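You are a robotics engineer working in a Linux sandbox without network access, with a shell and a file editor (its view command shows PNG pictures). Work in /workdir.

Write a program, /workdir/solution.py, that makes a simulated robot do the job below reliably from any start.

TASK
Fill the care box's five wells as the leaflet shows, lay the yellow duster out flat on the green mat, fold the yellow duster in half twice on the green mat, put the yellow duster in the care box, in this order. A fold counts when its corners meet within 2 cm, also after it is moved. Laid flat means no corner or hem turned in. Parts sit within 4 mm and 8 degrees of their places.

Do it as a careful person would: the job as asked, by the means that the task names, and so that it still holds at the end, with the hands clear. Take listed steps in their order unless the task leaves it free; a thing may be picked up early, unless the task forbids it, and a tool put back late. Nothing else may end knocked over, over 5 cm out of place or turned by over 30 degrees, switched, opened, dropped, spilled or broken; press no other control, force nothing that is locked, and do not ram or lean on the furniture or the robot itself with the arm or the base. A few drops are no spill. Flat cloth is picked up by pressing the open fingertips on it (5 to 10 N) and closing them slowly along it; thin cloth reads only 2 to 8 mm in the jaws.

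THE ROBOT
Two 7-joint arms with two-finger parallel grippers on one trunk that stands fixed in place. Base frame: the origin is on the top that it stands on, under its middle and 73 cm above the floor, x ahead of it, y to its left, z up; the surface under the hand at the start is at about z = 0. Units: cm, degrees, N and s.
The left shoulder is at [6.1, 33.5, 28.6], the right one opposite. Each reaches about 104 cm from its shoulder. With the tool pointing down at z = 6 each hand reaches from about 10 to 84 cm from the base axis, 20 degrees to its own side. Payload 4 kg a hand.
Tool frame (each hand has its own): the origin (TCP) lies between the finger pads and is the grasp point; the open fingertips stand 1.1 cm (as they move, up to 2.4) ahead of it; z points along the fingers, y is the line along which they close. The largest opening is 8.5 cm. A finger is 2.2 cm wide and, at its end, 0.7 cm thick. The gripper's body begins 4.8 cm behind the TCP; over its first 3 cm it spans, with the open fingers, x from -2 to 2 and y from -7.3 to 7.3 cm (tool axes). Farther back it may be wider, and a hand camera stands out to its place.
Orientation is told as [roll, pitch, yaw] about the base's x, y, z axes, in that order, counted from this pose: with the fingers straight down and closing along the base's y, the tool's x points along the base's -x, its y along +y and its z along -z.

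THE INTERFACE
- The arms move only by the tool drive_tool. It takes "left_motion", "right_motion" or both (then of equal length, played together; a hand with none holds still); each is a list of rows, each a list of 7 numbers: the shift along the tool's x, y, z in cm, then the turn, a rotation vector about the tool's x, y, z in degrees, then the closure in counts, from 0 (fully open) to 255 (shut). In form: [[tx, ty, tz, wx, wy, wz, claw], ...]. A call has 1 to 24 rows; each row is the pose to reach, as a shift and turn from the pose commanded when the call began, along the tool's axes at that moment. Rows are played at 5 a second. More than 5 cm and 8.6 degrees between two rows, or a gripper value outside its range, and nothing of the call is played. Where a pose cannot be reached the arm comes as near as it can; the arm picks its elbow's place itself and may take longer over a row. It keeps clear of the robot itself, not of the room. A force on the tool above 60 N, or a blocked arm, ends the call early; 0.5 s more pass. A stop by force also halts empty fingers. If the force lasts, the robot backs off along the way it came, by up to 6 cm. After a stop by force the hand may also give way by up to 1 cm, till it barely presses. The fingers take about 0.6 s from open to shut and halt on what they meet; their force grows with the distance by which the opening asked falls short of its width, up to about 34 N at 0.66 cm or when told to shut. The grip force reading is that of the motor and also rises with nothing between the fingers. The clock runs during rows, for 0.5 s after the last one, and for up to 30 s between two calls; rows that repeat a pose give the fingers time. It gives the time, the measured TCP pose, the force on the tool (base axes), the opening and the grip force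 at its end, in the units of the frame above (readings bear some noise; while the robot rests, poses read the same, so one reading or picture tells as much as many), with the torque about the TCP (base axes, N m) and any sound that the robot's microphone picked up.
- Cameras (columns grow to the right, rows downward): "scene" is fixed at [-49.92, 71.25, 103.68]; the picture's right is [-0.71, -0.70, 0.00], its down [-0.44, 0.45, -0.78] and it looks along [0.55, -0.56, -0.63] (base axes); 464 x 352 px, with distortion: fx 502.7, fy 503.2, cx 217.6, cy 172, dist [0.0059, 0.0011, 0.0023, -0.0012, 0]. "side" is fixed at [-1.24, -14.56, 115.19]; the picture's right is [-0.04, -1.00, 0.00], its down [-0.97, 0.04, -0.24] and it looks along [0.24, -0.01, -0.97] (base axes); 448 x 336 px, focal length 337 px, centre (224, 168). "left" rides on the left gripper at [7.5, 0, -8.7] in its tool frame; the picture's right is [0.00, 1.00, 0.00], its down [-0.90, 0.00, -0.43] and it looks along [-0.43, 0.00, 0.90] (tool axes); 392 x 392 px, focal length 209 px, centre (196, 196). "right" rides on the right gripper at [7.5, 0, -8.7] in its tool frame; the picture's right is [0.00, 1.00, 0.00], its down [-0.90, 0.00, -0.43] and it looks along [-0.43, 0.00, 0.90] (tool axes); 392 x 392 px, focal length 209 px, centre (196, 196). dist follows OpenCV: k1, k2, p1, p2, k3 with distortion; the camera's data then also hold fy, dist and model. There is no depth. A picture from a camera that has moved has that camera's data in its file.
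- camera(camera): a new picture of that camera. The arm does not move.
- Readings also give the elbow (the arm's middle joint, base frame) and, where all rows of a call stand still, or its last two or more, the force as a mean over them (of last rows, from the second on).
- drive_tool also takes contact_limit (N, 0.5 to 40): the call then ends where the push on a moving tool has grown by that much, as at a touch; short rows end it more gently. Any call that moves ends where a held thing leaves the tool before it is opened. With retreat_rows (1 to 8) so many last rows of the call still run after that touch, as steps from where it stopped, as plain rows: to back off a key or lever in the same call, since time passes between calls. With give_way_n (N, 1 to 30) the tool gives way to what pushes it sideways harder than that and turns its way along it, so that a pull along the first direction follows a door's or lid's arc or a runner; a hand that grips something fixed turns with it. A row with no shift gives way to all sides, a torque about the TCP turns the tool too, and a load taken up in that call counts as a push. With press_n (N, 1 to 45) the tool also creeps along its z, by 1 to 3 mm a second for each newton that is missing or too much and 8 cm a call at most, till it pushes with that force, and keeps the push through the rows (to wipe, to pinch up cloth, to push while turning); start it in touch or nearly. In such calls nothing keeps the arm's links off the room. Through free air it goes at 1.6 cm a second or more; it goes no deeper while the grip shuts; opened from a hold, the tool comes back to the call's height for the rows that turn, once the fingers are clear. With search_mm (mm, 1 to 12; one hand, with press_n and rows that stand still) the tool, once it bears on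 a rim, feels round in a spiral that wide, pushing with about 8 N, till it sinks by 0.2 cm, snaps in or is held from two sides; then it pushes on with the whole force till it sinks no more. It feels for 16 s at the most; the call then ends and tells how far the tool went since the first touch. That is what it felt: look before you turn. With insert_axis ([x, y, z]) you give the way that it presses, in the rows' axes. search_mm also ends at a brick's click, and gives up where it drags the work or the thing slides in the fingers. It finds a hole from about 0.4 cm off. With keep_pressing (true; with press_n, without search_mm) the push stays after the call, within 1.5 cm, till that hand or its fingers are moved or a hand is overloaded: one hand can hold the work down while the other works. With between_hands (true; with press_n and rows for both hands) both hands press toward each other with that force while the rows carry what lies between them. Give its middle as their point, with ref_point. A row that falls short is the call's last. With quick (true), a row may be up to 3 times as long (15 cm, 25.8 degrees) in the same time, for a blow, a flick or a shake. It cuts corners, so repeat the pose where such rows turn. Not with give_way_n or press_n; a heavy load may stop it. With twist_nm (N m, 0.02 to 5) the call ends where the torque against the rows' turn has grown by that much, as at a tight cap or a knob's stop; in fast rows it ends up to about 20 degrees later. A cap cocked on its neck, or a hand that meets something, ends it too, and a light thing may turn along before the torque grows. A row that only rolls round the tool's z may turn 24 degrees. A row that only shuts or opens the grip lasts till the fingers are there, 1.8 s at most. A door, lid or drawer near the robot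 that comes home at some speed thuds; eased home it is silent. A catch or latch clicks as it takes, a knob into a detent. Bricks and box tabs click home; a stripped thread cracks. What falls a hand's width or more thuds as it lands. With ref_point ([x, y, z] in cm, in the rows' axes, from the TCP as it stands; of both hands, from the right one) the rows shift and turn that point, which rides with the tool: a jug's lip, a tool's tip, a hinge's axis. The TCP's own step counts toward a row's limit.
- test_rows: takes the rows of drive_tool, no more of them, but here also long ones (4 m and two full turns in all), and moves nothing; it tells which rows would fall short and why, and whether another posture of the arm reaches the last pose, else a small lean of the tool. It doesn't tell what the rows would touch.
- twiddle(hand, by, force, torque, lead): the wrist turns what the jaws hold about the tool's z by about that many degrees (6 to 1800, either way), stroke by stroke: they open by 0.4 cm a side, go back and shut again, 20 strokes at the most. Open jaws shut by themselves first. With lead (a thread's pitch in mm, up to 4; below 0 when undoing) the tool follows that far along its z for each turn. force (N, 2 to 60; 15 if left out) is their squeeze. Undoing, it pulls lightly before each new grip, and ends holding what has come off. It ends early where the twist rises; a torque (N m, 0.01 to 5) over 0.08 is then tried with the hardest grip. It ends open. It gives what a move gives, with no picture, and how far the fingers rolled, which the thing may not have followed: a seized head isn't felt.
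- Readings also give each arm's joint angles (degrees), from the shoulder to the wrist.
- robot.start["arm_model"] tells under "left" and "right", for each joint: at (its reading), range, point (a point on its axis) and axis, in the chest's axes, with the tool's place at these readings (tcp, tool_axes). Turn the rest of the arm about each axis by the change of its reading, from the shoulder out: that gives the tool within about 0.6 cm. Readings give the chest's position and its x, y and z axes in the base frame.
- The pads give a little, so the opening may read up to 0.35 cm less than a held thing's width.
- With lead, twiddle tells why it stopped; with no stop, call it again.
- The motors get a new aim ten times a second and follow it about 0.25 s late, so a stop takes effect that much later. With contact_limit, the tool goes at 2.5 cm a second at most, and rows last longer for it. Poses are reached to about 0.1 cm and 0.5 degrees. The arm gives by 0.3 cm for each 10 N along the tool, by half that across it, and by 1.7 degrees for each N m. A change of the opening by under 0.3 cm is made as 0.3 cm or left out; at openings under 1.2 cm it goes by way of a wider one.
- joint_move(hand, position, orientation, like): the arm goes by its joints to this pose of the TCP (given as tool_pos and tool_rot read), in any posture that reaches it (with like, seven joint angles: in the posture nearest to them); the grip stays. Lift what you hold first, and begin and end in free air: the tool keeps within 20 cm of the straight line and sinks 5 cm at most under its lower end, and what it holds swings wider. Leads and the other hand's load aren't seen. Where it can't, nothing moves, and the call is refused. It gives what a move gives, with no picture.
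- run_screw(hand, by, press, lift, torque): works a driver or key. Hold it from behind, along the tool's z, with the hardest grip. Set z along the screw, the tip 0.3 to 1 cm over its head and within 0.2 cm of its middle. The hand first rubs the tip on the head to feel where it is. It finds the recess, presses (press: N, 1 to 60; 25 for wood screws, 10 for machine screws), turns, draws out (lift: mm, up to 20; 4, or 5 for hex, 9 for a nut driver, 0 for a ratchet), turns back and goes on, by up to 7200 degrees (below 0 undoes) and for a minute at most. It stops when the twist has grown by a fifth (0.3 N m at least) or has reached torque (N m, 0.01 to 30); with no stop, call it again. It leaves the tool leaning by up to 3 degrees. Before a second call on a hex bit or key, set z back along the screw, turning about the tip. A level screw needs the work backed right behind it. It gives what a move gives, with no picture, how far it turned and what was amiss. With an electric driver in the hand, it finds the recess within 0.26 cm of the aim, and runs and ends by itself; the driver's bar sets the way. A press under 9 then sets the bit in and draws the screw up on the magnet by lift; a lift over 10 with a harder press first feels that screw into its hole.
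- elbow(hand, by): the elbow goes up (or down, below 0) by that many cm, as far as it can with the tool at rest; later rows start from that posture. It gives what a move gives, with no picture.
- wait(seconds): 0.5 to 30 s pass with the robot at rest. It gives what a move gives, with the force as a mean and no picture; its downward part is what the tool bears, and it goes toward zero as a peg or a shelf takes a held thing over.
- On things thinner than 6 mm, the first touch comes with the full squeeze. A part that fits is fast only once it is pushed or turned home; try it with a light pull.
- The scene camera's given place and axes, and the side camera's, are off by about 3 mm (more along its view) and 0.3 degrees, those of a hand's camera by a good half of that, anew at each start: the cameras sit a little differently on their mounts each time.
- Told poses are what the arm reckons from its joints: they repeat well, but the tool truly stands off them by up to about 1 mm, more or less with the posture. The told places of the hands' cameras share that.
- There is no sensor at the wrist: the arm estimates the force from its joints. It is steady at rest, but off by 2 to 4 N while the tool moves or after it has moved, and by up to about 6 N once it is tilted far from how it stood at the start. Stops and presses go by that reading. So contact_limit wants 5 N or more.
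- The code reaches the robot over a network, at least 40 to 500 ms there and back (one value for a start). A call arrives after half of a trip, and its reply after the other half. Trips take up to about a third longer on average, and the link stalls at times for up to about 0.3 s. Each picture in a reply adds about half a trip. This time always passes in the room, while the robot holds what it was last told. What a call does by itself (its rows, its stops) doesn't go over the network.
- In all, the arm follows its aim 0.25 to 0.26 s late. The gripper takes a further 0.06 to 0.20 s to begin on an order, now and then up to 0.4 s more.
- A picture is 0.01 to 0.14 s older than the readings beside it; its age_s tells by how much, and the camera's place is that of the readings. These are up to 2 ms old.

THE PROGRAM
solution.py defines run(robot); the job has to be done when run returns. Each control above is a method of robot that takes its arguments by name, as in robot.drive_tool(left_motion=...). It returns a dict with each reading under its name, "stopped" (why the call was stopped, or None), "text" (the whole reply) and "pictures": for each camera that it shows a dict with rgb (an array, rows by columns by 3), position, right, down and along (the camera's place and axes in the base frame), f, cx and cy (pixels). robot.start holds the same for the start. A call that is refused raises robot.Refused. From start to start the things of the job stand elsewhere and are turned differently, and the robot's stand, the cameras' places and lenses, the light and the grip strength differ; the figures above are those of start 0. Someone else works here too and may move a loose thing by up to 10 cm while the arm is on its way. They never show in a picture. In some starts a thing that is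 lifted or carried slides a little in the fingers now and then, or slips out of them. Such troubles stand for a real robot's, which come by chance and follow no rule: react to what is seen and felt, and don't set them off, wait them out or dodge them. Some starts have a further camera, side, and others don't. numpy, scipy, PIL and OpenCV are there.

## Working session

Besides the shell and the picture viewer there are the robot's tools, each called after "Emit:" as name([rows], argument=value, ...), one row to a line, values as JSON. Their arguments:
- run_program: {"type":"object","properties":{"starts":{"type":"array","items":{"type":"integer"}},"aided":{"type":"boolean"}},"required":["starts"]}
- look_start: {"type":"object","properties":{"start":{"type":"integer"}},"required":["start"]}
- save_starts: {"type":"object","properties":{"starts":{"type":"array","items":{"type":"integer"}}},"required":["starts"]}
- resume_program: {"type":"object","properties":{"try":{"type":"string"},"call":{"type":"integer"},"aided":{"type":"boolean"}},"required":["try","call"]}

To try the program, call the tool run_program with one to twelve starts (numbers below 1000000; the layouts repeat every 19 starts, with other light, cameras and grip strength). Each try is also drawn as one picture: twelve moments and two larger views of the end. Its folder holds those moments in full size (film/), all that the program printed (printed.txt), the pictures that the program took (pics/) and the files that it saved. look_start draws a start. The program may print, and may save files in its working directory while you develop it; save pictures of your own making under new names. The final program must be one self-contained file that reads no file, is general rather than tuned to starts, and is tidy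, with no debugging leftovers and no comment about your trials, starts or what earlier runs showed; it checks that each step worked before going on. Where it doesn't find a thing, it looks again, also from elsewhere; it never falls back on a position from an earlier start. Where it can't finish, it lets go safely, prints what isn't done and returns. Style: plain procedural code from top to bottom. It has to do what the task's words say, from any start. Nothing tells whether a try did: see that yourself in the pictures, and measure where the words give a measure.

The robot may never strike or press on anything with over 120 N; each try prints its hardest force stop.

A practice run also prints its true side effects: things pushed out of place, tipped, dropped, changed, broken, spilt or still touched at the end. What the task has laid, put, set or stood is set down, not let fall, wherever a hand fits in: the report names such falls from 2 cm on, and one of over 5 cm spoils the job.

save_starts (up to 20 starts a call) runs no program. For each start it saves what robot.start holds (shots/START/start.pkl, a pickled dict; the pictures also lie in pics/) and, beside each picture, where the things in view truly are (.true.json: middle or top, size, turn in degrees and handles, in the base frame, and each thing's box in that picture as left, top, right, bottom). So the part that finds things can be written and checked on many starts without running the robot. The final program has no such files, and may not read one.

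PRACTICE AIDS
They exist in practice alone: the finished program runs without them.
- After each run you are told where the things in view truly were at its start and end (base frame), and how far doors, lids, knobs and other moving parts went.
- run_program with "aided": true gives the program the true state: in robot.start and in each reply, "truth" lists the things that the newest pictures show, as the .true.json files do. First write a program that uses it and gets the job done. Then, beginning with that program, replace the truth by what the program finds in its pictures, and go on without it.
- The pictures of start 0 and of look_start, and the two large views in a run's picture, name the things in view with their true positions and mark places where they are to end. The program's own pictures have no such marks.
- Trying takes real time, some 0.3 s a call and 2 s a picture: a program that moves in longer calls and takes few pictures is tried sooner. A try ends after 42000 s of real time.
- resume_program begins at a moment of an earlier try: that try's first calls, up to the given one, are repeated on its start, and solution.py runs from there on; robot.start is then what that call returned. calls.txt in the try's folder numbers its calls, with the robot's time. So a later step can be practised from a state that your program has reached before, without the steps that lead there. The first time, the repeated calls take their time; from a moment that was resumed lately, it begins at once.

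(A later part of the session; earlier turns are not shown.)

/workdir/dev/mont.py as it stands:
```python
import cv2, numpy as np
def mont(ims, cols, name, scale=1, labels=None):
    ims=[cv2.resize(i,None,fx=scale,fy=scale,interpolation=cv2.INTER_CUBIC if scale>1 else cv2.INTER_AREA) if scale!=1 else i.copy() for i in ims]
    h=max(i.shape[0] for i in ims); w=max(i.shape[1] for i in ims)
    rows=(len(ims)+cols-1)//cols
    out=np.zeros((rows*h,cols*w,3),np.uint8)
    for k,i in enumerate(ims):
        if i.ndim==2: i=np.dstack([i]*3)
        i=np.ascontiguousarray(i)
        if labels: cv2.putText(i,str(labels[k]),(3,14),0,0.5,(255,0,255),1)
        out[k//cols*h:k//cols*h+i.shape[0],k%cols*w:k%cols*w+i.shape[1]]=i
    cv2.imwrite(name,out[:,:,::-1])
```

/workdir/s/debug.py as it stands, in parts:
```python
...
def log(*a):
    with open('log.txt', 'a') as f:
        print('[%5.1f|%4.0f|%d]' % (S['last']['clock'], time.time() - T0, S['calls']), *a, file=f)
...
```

```bash
cd /workdir; ls runs | grep -e 012 -e 011 -e 010 -e 009 -e 008| tr '\n' ' '; cat dev/fv.py; python3 dev/fv.py 'runs/012_start*' 10 0.55 heap,op
```

```text
008_start7 009_start7 010_start7 011_start7 012_start0 012_start1 012_start11 012_start13 012_start17 012_start2 012_start3 012_start4 012_start5 012_start6 012_start8 012_start9 import sys,glob; sys.path.insert(0,'dev')
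exec(open('dev/lib1.py').read())
from mont import mont
ims=[];lab=[]
cols=int(sys.argv[2]); sc=float(sys.argv[3]); tags=sys.argv[4].split(','); half=float(sys.argv[5]) if len(sys.argv)>5 else 25
for d in sorted([d for g in sys.argv[1].split('+') for d in glob.glob(g)],key=lambda d:int(d.split('start')[1])):
  for f in sorted(glob.glob(d+'/p[0-9]*.pkl')):
    if not any(t in f.split('/')[-1] for t in tags): continue
    D=pickle.load(open(f,'rb')); t=[t for t in D['truth'] or [] if 'duster' in t['name']]
    pic=D['pic']; m=t[0]['centre'] if t else pic['position']-pic['along']*pic['position'][2]/pic['along'][2]
    im,P=flat_view(pic,m,half,.4); im=im[::-1,::-1].copy()
    im=cv2.resize(im,None,fx=sc,fy=sc,interpolation=cv2.INTER_CUBIC)
    if t:
      for k,c in enumerate(t[0]['own_corners']):
        c=np.array(c); c=pic['position']+(c-pic['position'])*(pic['position'][2]-.4)/(pic['position'][2]-c[2])
        q=(int((P[-1,-1,1]-c[1])/CELL*sc),int((P[-1,-1,0]-c[0])/CELL*sc))
        cv2.circle(im,q,3,[(255,0,0),(0,0,255),(255,0,255),(0,0,0)][k],1)
    ims.append(im); lab.append(d.split('start')[1]+' '+f.split('/')[-1][4:-4])
mont(ims,cols,'v/a.png',1,labels=lab)
```

View /workdir/v/a.png

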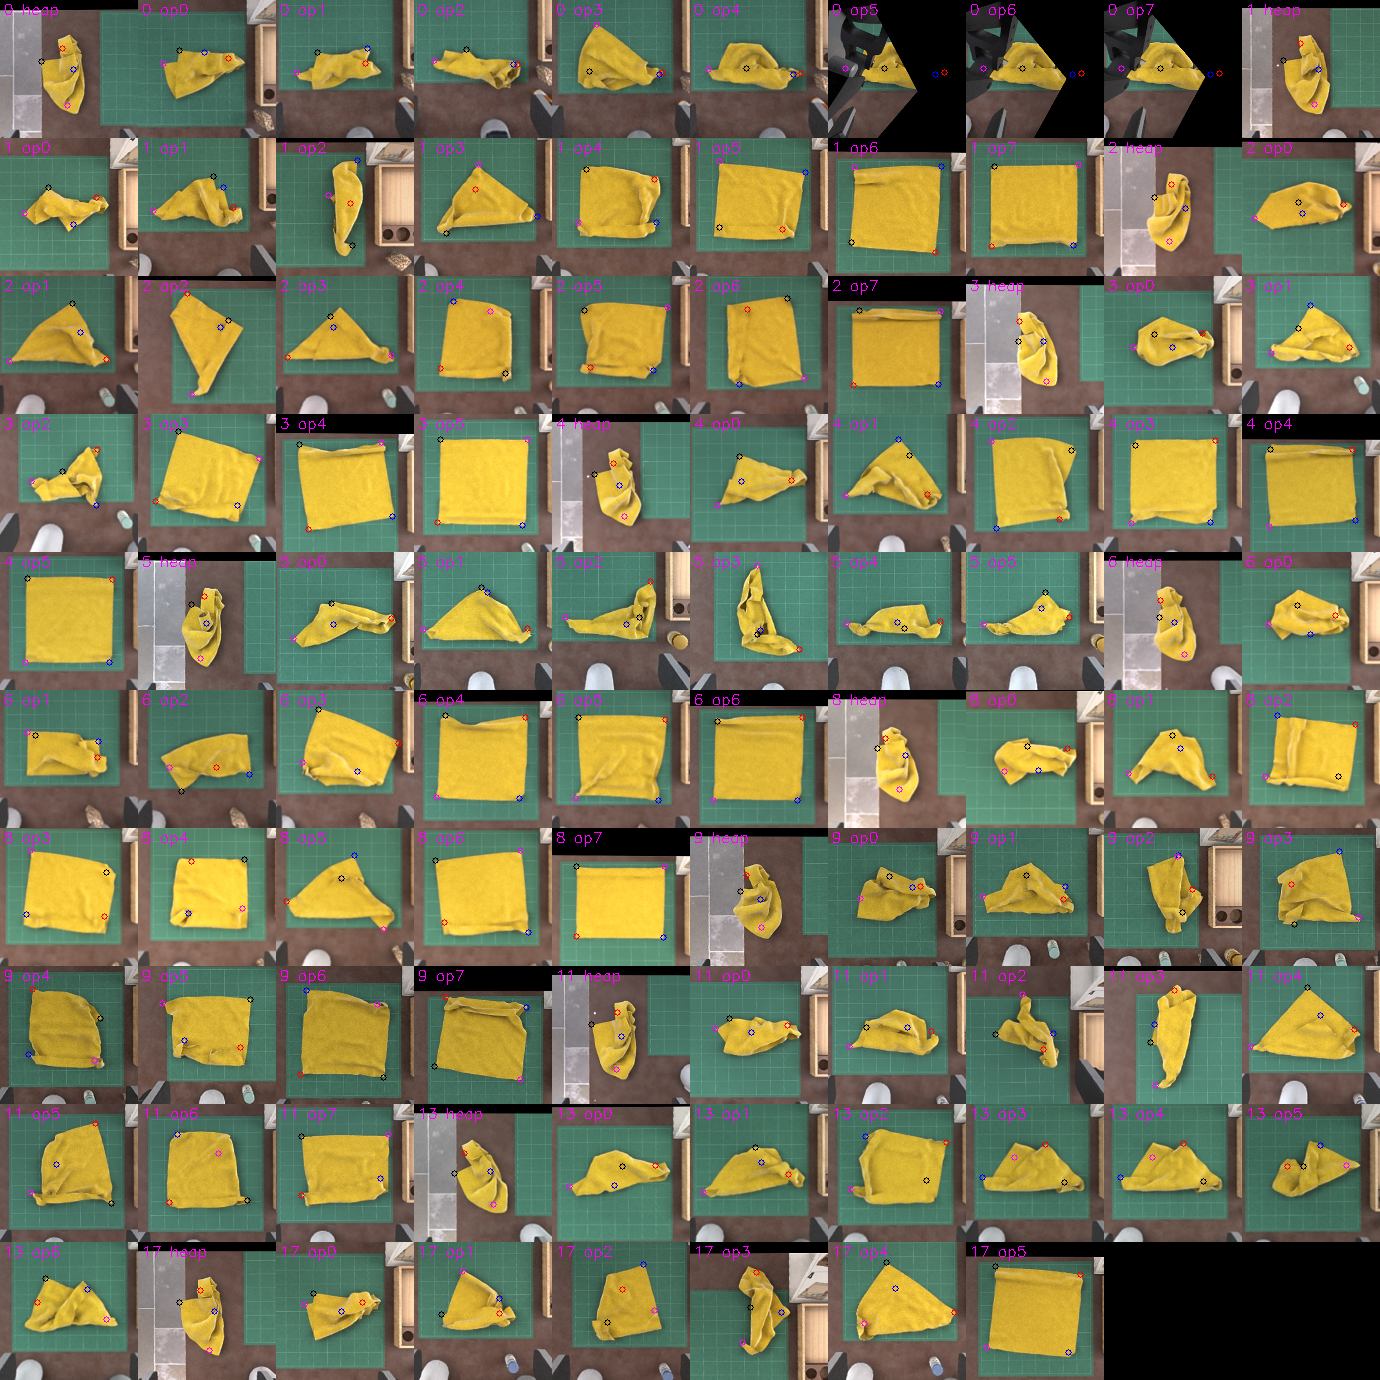

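```bash
cd /workdir; for s in 3 4 1; do grep -A14 'final 1' runs/012_start$s/log.txt | grep -e spread -e 'laid' -e down -e ironed -e '\]  duster' -e flatness -e ' op[0-9]' | cut -c1-170 | head -14; echo; done; python3 dev/fv.py 'runs/012_start[134]+runs/012_start17' 4 1.7 op4,op5,op6,op7 20
```

```text
[141.3|1425|44] spread w 28.2 spin 18 clean 1 final 1
[148.7|1495|46] laid duster ([[25.5, 38.5, 1.1], [25.2, 7.7, 0.3], [52.2, 7.4, 1.9], [52.2, 38.8, 2.1]], 5.1, 0.87)
[150.1|1509|47] down duster ([[25.5, 38.5, 1.1], [25.5, 7.5, 0.3], [51.2, 7.5, 0.4], [50.9, 38.7, 0.3]], 2.6, 0.82)
[152.7|1530|48] ironed left [54.69, 36.89, 2.51] F [-2.1, -1.9, 7.0] gap 4.69 gf 0.3 q [ -1  45   6  97  -7  39 -79]
[152.7|1530|48] ironed right [54.83, 8.23, 2.54] F [-1.5, 0.9, 4.8] gap 4.65 gf 0.5 q [ 35  62 -13  59  13  60  42]
[152.7|1530|48]  duster ([[27.4, 34.7, 1.0], [32.2, 4.1, 0.3], [58.6, 7.5, 0.3], [58.4, 38.1, 0.3]], 3.2, 0.89)
[157.2|1545|51] op4 duster ([[27.4, 34.7, 1.0], [32.2, 4.1, 0.3], [59.0, 8.1, 0.3], [58.3, 38.1, 0.3]], 3.3, 0.88)
[157.2|1545|51] flatness [44.5 21.4  0. ] a 7.5 size 30.9 32.0 cut 3.1 area 864

[161.4|1398|53] spread w 26.7 spin -3 clean 1 final 1
[167.9|1460|55] laid duster ([[52.1, 16.6, 1.7], [25.5, 19.3, 1.0], [27.1, 50.1, 0.3], [51.1, 47.0, 1.0]], 4.6, 0.85)
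[169.3|1474|56] down duster ([[51.1, 16.9, 0.4], [25.9, 19.2, 1.0], [27.6, 50.2, 0.3], [51.1, 46.6, 0.3]], 2.4, 0.83)
[171.9|1500|57] ironed left [54.68, 46.01, 2.56] F [-2.6, 1.8, 4.7] gap 4.72 gf 0.5 q [ -6  47  15  94 -17  41 -61]
[171.9|1500|57] ironed right [54.8, 18.87, 2.6] F [-1.3, 0.6, 2.6] gap 4.64 gf 0.2 q [45 74 -6 28  6 78 42]
[171.9|1500|57]  duster ([[58.2, 16.7, 0.3], [32.8, 16.1, 1.0], [30.4, 47.1, 0.3], [58.4, 46.6, 0.3]], 2.6, 0.9)
[176.5|1515|60] op4 duster ([[58.4, 16.7, 0.3], [32.8, 16.1, 1.0], [30.4, 47.1, 0.3], [58.5, 46.5, 0.3]], 2.6, 0.9)
[176.5|1515|60] flatness [46.2 32.1  0. ] a 3.5 size 29.5 31.8 cut 3.6 area 873

[217.4|1968|71] spread w 28.6 spin 7 clean 1 final 1
[224.0|2027|73] laid duster ([[25.1, -2.8, 1.6], [52.0, -3.9, 2.0], [52.1, 27.7, 1.8], [26.3, 26.8, 1.6]], 4.9, 0.86)
[225.4|2038|74] down duster ([[25.0, -2.6, 1.6], [50.8, -3.8, 0.3], [51.0, 27.7, 0.3], [27.0, 27.3, 1.6]], 2.9, 0.83)
[228.1|2060|75] ironed left [54.68, 27.33, 2.52] F [-2.7, 2.6, 4.1] gap 4.76 gf 1.4 q [ 9 45  4 97 -5 39 87]
[228.1|2060|75] ironed right [54.55, -1.67, 2.51] F [-1.6, -0.3, 5.5] gap 4.68 gf 0.8 q [36 53  6 77 -7 50 62]
[228.1|2060|75]  duster ([[26.2, -1.2, 1.6], [57.4, -3.8, 0.3], [56.3, 27.7, 0.8], [29.8, 28.4, 1.6]], 2.1, 0.94)
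[232.9|2076|78] op6 duster ([[26.2, -1.2, 1.6], [57.2, -3.8, 0.4], [56.4, 27.7, 0.8], [29.7, 28.4, 1.6]], 2.1, 0.94)
[232.9|2076|78] flatness [42.1 12.8  0. ] a -2.9 size 31.3 31.8 cut 2.6 area 929
```

View /workdir/v/a.png

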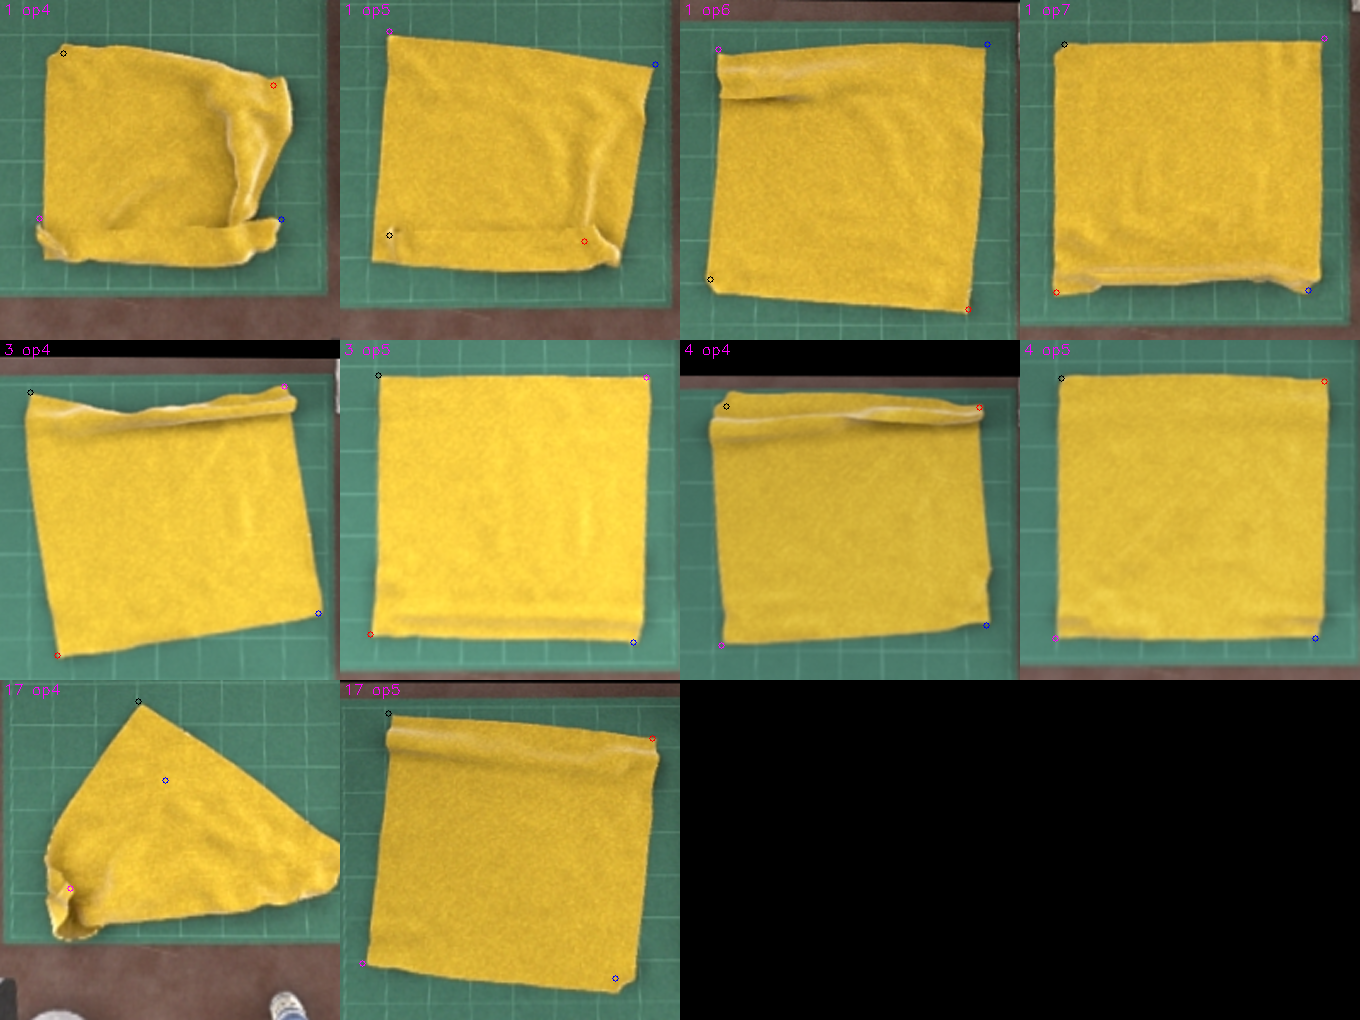

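```bash
cd /workdir; for s in 0 1 2 3 5 6 9 11 17; do echo "== $s"; python3 - $s <<'E'
import sys,re
L=open(f'runs/012_start{sys.argv[1]}/log.txt').read().split('\n'); o=[]
for l in L:
    b=l.split('] ',1)[-1]
    if b.startswith('lifted'): o.append(b[7]+re.search(r'gap (\S+)',b).group(1))
    elif b.startswith('MISSED'): o.append('MISS')
    elif b.startswith('spread'): o.append(b[7:].replace('clean ','c').replace('final ','f').replace(' spin ','s'))
    elif b.startswith('STOPPED'): o.append('STOP(%s)'%b[8:60])
    elif b.startswith('SHORT'): o.append('SHORT')
    elif re.match(r' ?(left|right) \[',b): o.append('('+re.search(r'gap (\S+)',b).group(1)+')')
    elif re.match(r'op\d',b):
        print(b[:3],' '.join(o),b.split(',')[-1]); o=[]
        if b[2]=='3': break
E
done
```

```text
== 0
op0 l0.77 (0.68)  0.31)
op1 l0.24 r0.71 w 23.7s-1 c0 f0 (0.24) (0.71) (0.24) (0.71)  0.26)
op2 l0.24 r0.32 w 22.7s-20 c0 f0 (0.24) (0.32) (0.24) (0.32)  0.23)
op3 l0.15 r0.44 w 17.5s18 c0 f0 (0.15) (0.44) (0.15) (0.44)  0.42)
== 1
op0 l0.36 (0.36)  0.24)
op1 l0.23 r0.39 w 23.9s-13 c0 f0 (0.23) (0.39) (0.23) (0.39)  0.32)
op2 l0.36 r0.0 MISS r0.23 w 17.8s-40 c0 f0 SHORT SHORT STOP(stopped in row 16 (left hand): the held thing left t) (0.0) (0.21) (0.0) (0.23)  0.28)
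op3 l0.36 r0.0 MISS r0.21 w 28.7s-84 c0 f0 (0.31) (0.21) (0.31) (0.21)  0.46)
== 2
op0 l0.4 (0.4)  0.4)
op1 l0.28 r0.32 w 29.7s-7 c0 f0 (0.28) (0.32) (0.28) (0.32)  0.43)
op2 l0.24 r0.2 w 25.5s-43 c0 f0 (0.24) (0.0) (0.24) (0.0)  0.48)
op3 l0.28 r0.32 w 31.3s79 c0 f0 (0.28) (0.28) (0.28) (0.28)  0.38)
== 3
op0 l0.33 (0.33)  0.33)
op1 l0.33 r0.33 w 21.8s-12 c0 f0 (0.33) (0.33) (0.33) (0.33)  0.37)
op2 l0.43 r0.2 w 17.7s-46 c0 f0 SHORT SHORT (0.43) (0.2) SHORT (0.49) (0.26) SHORT SHORT  0.28)
op3 l0.2 r0.17 w 15.6s82 c0 f0 SHORT SHORT (0.2) (0.17) SHORT SHORT STOP(stopped in row 15 (right hand): the arm was blocked;) (0.2) (0.17)  0.81)
== 5
op0 l0.32 (0.29)  0.32)
op1 l0.24 r0.24 w 31.5s-13 c0 f0 (0.24) (0.24) (0.24) (0.24)  0.43)
op2 l0.4 r0.67 w 20.6s-38 c0 f0 (0.4) (0.32) SHORT (0.29) (0.29) SHORT  0.31)
op3 l0.24 r0.24 w 15.7s-86 c0 f0 SHORT SHORT (0.24) (0.24) SHORT SHORT (0.24) (0.24) SHORT SHORT  0.34)
== 6
op0 l0.36 (0.33)  0.34)
op1 l1.06 r0.49 w 22.7s1 c0 f0 (1.06) (0.49) (1.06) (0.53)  0.4)
op2 l0.26 r0.17 w 21.8s7 c0 f0 (0.26) (0.17) (0.26) (0.17)  0.41)
op3 l0.0 r0.26 MISS l0.36 w 25.3s-40 c0 f0 (0.33) (0.26) (0.33) (0.26)  0.69)
== 9
op0 l0.43 (0.41)  0.36)
op1 l0.24 r0.43 w 23.9s-16 c0 f0 (0.24) (0.43) (0.24) (0.43)  0.39)
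op2 SHORT SHORT STOP(stopped in row 18 (left hand): the arm was blocked () l0.0 r0.0 MISS SHORT SHORT l0.0 r0.0 MISS l0.16 r0.19 w 14.8s-48 c0 f0 SHORT SHORT STOP(stopped in row 12 (left hand): the held thing left t) (0.0) (0.19) (0.0) (0.19)  0.34)
op3 l0.49 r0.32 w 22.3s-90 c0 f0 (0.49) (0.32) (0.49) (0.32)  0.56)
== 11
op0 l0.64 (0.4)  0.29)
op1 l0.28 r0.4 w 23.3s-2 c0 f0 (0.28) (0.4) (0.28) (0.4)  0.33)
op2 SHORT SHORT l0.0 r0.0 MISS SHORT SHORT l0.0 r0.0 MISS SHORT l0.32 r0.4 w 14.0s-39 c0 f0 SHORT SHORT STOP(stopped in row 16 (left hand): the arm was blocked; ) (0.32) (0.32) SHORT SHORT STOP(stopped in row 8 (left hand): the arm was blocked; t) (0.32) (0.36)  0.24)
op3 SHORT SHORT l0.36 r0.24 w 11.9s53 c0 f0 SHORT SHORT STOP(stopped in row 13 (right hand): the held thing left ) (0.36) (0.0) (0.4) (0.0)  0.37)
== 17
op0 l0.56 (0.56)  0.29)
op1 l0.28 r0.64 w 20.1s2 c0 f0 SHORT SHORT (0.28) (0.68) SHORT (0.28) (0.68) SHORT SHORT  0.34)
op2 l0.24 r0.2 w 16.5s-71 c0 f0 SHORT SHORT (0.28) (0.2) SHORT SHORT STOP(stopped in row 15 (right hand): the arm was blocked;) (0.28) (0.2) SHORT  0.47)
op3 l0.16 r0.2 w 19.2s75 c0 f0 SHORT SHORT STOP(stopped in row 16 (left hand): the held thing left t) (0.0) (0.08) SHORT SHORT STOP(stopped in row 12 (right hand): the held thing left ) (0.0) (0.0)  0.31)
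```

```bash
cd /workdir; python3 dev/fv.py 'runs/012_start*' 6 1.35 op0,op1 20
```

```text
(no output)
```

View /workdir/v/a.png

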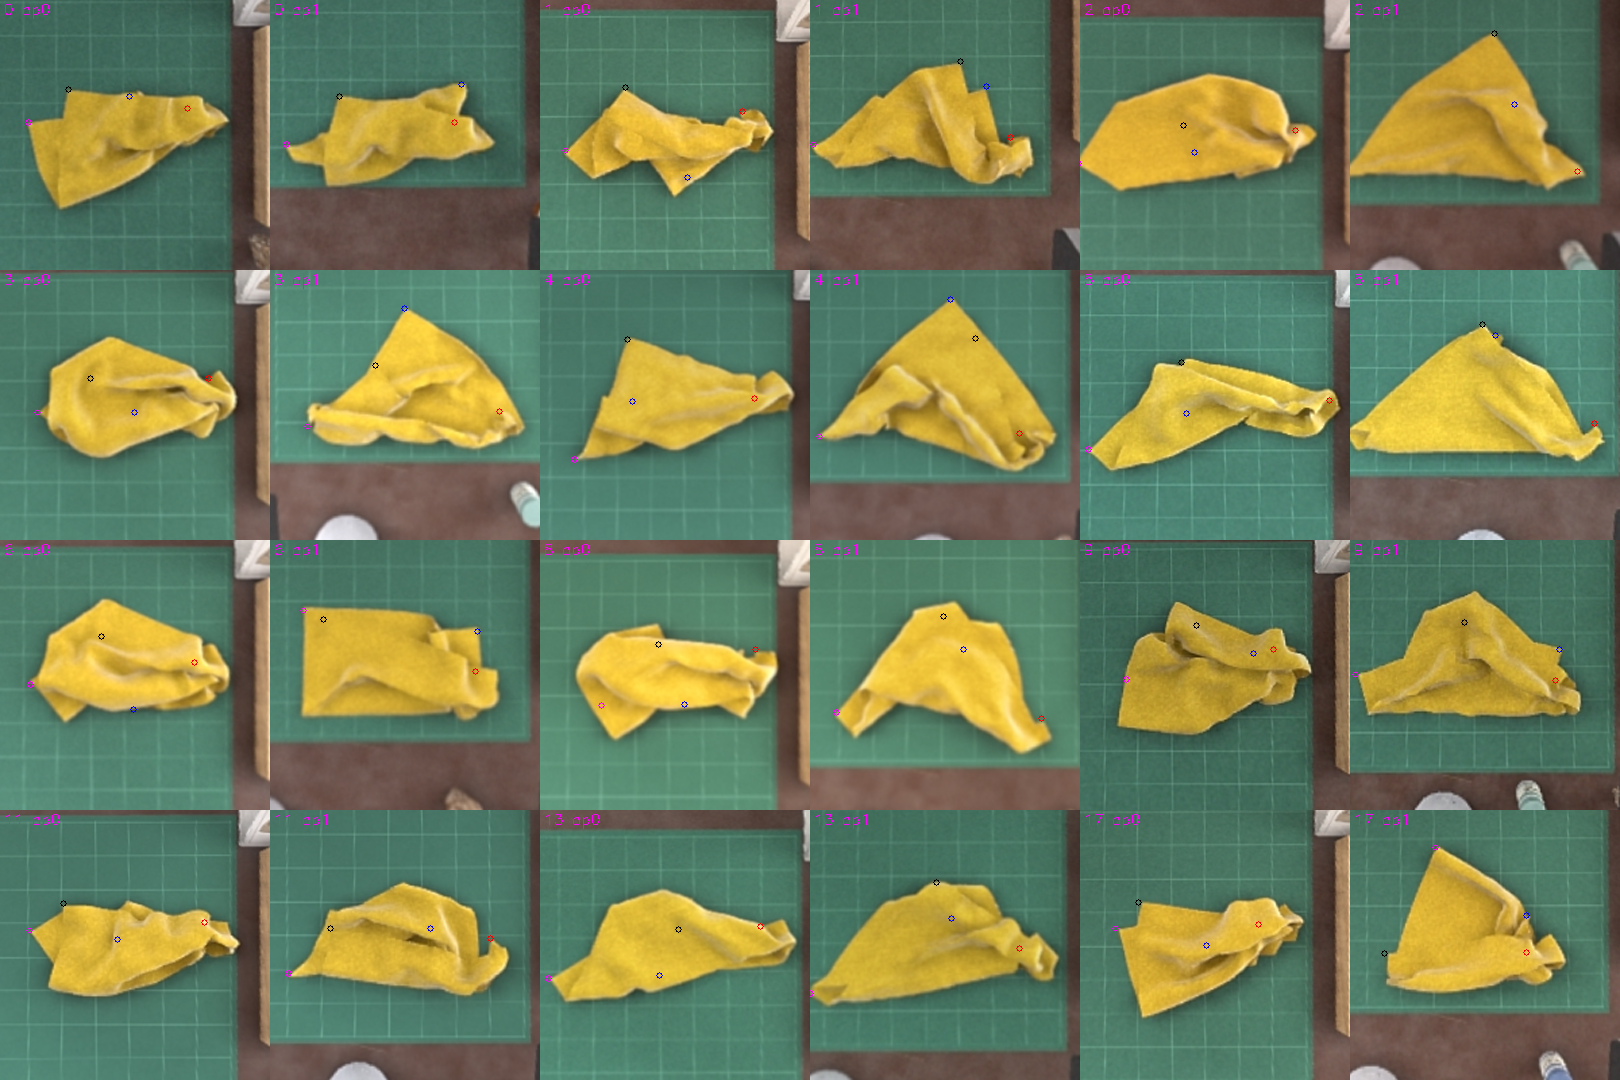

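```bash
cd /workdir; python3 dev/fv.py 'runs/012_start*' 6 1.65 heap 17; grep -h 'heap duster' runs/012_start*/log.txt | cut -c28-130 | head -5
```

```text
([[46.7, 43.2, 0.1], [38.9, 39.1, 1.3], [25.6, 41.4, 0.1], [42.0, 50.7, 0.1]], 6.2, 0.3)
([[41.5, 45.8, 0.1], [32.3, 39.0, 0.1], [19.2, 40.4, 0.1], [35.4, 51.7, 0.1]], 7.5, 0.33)
([[29.1, 60.4, 0.1], [20.1, 58.9, 0.1], [8.2, 60.8, 0.1], [24.6, 69.7, 0.1]], 6.4, 0.31)
([[36.3, 57.5, 0.1], [29.7, 48.1, 0.1], [17.6, 46.9, 0.1], [28.9, 61.1, 0.1]], 6.1, 0.31)
([[38.8, 55.0, 0.1], [31.0, 49.7, 0.1], [16.8, 51.7, 0.1], [34.5, 62.8, -0.2]], 6.3, 0.31)
```

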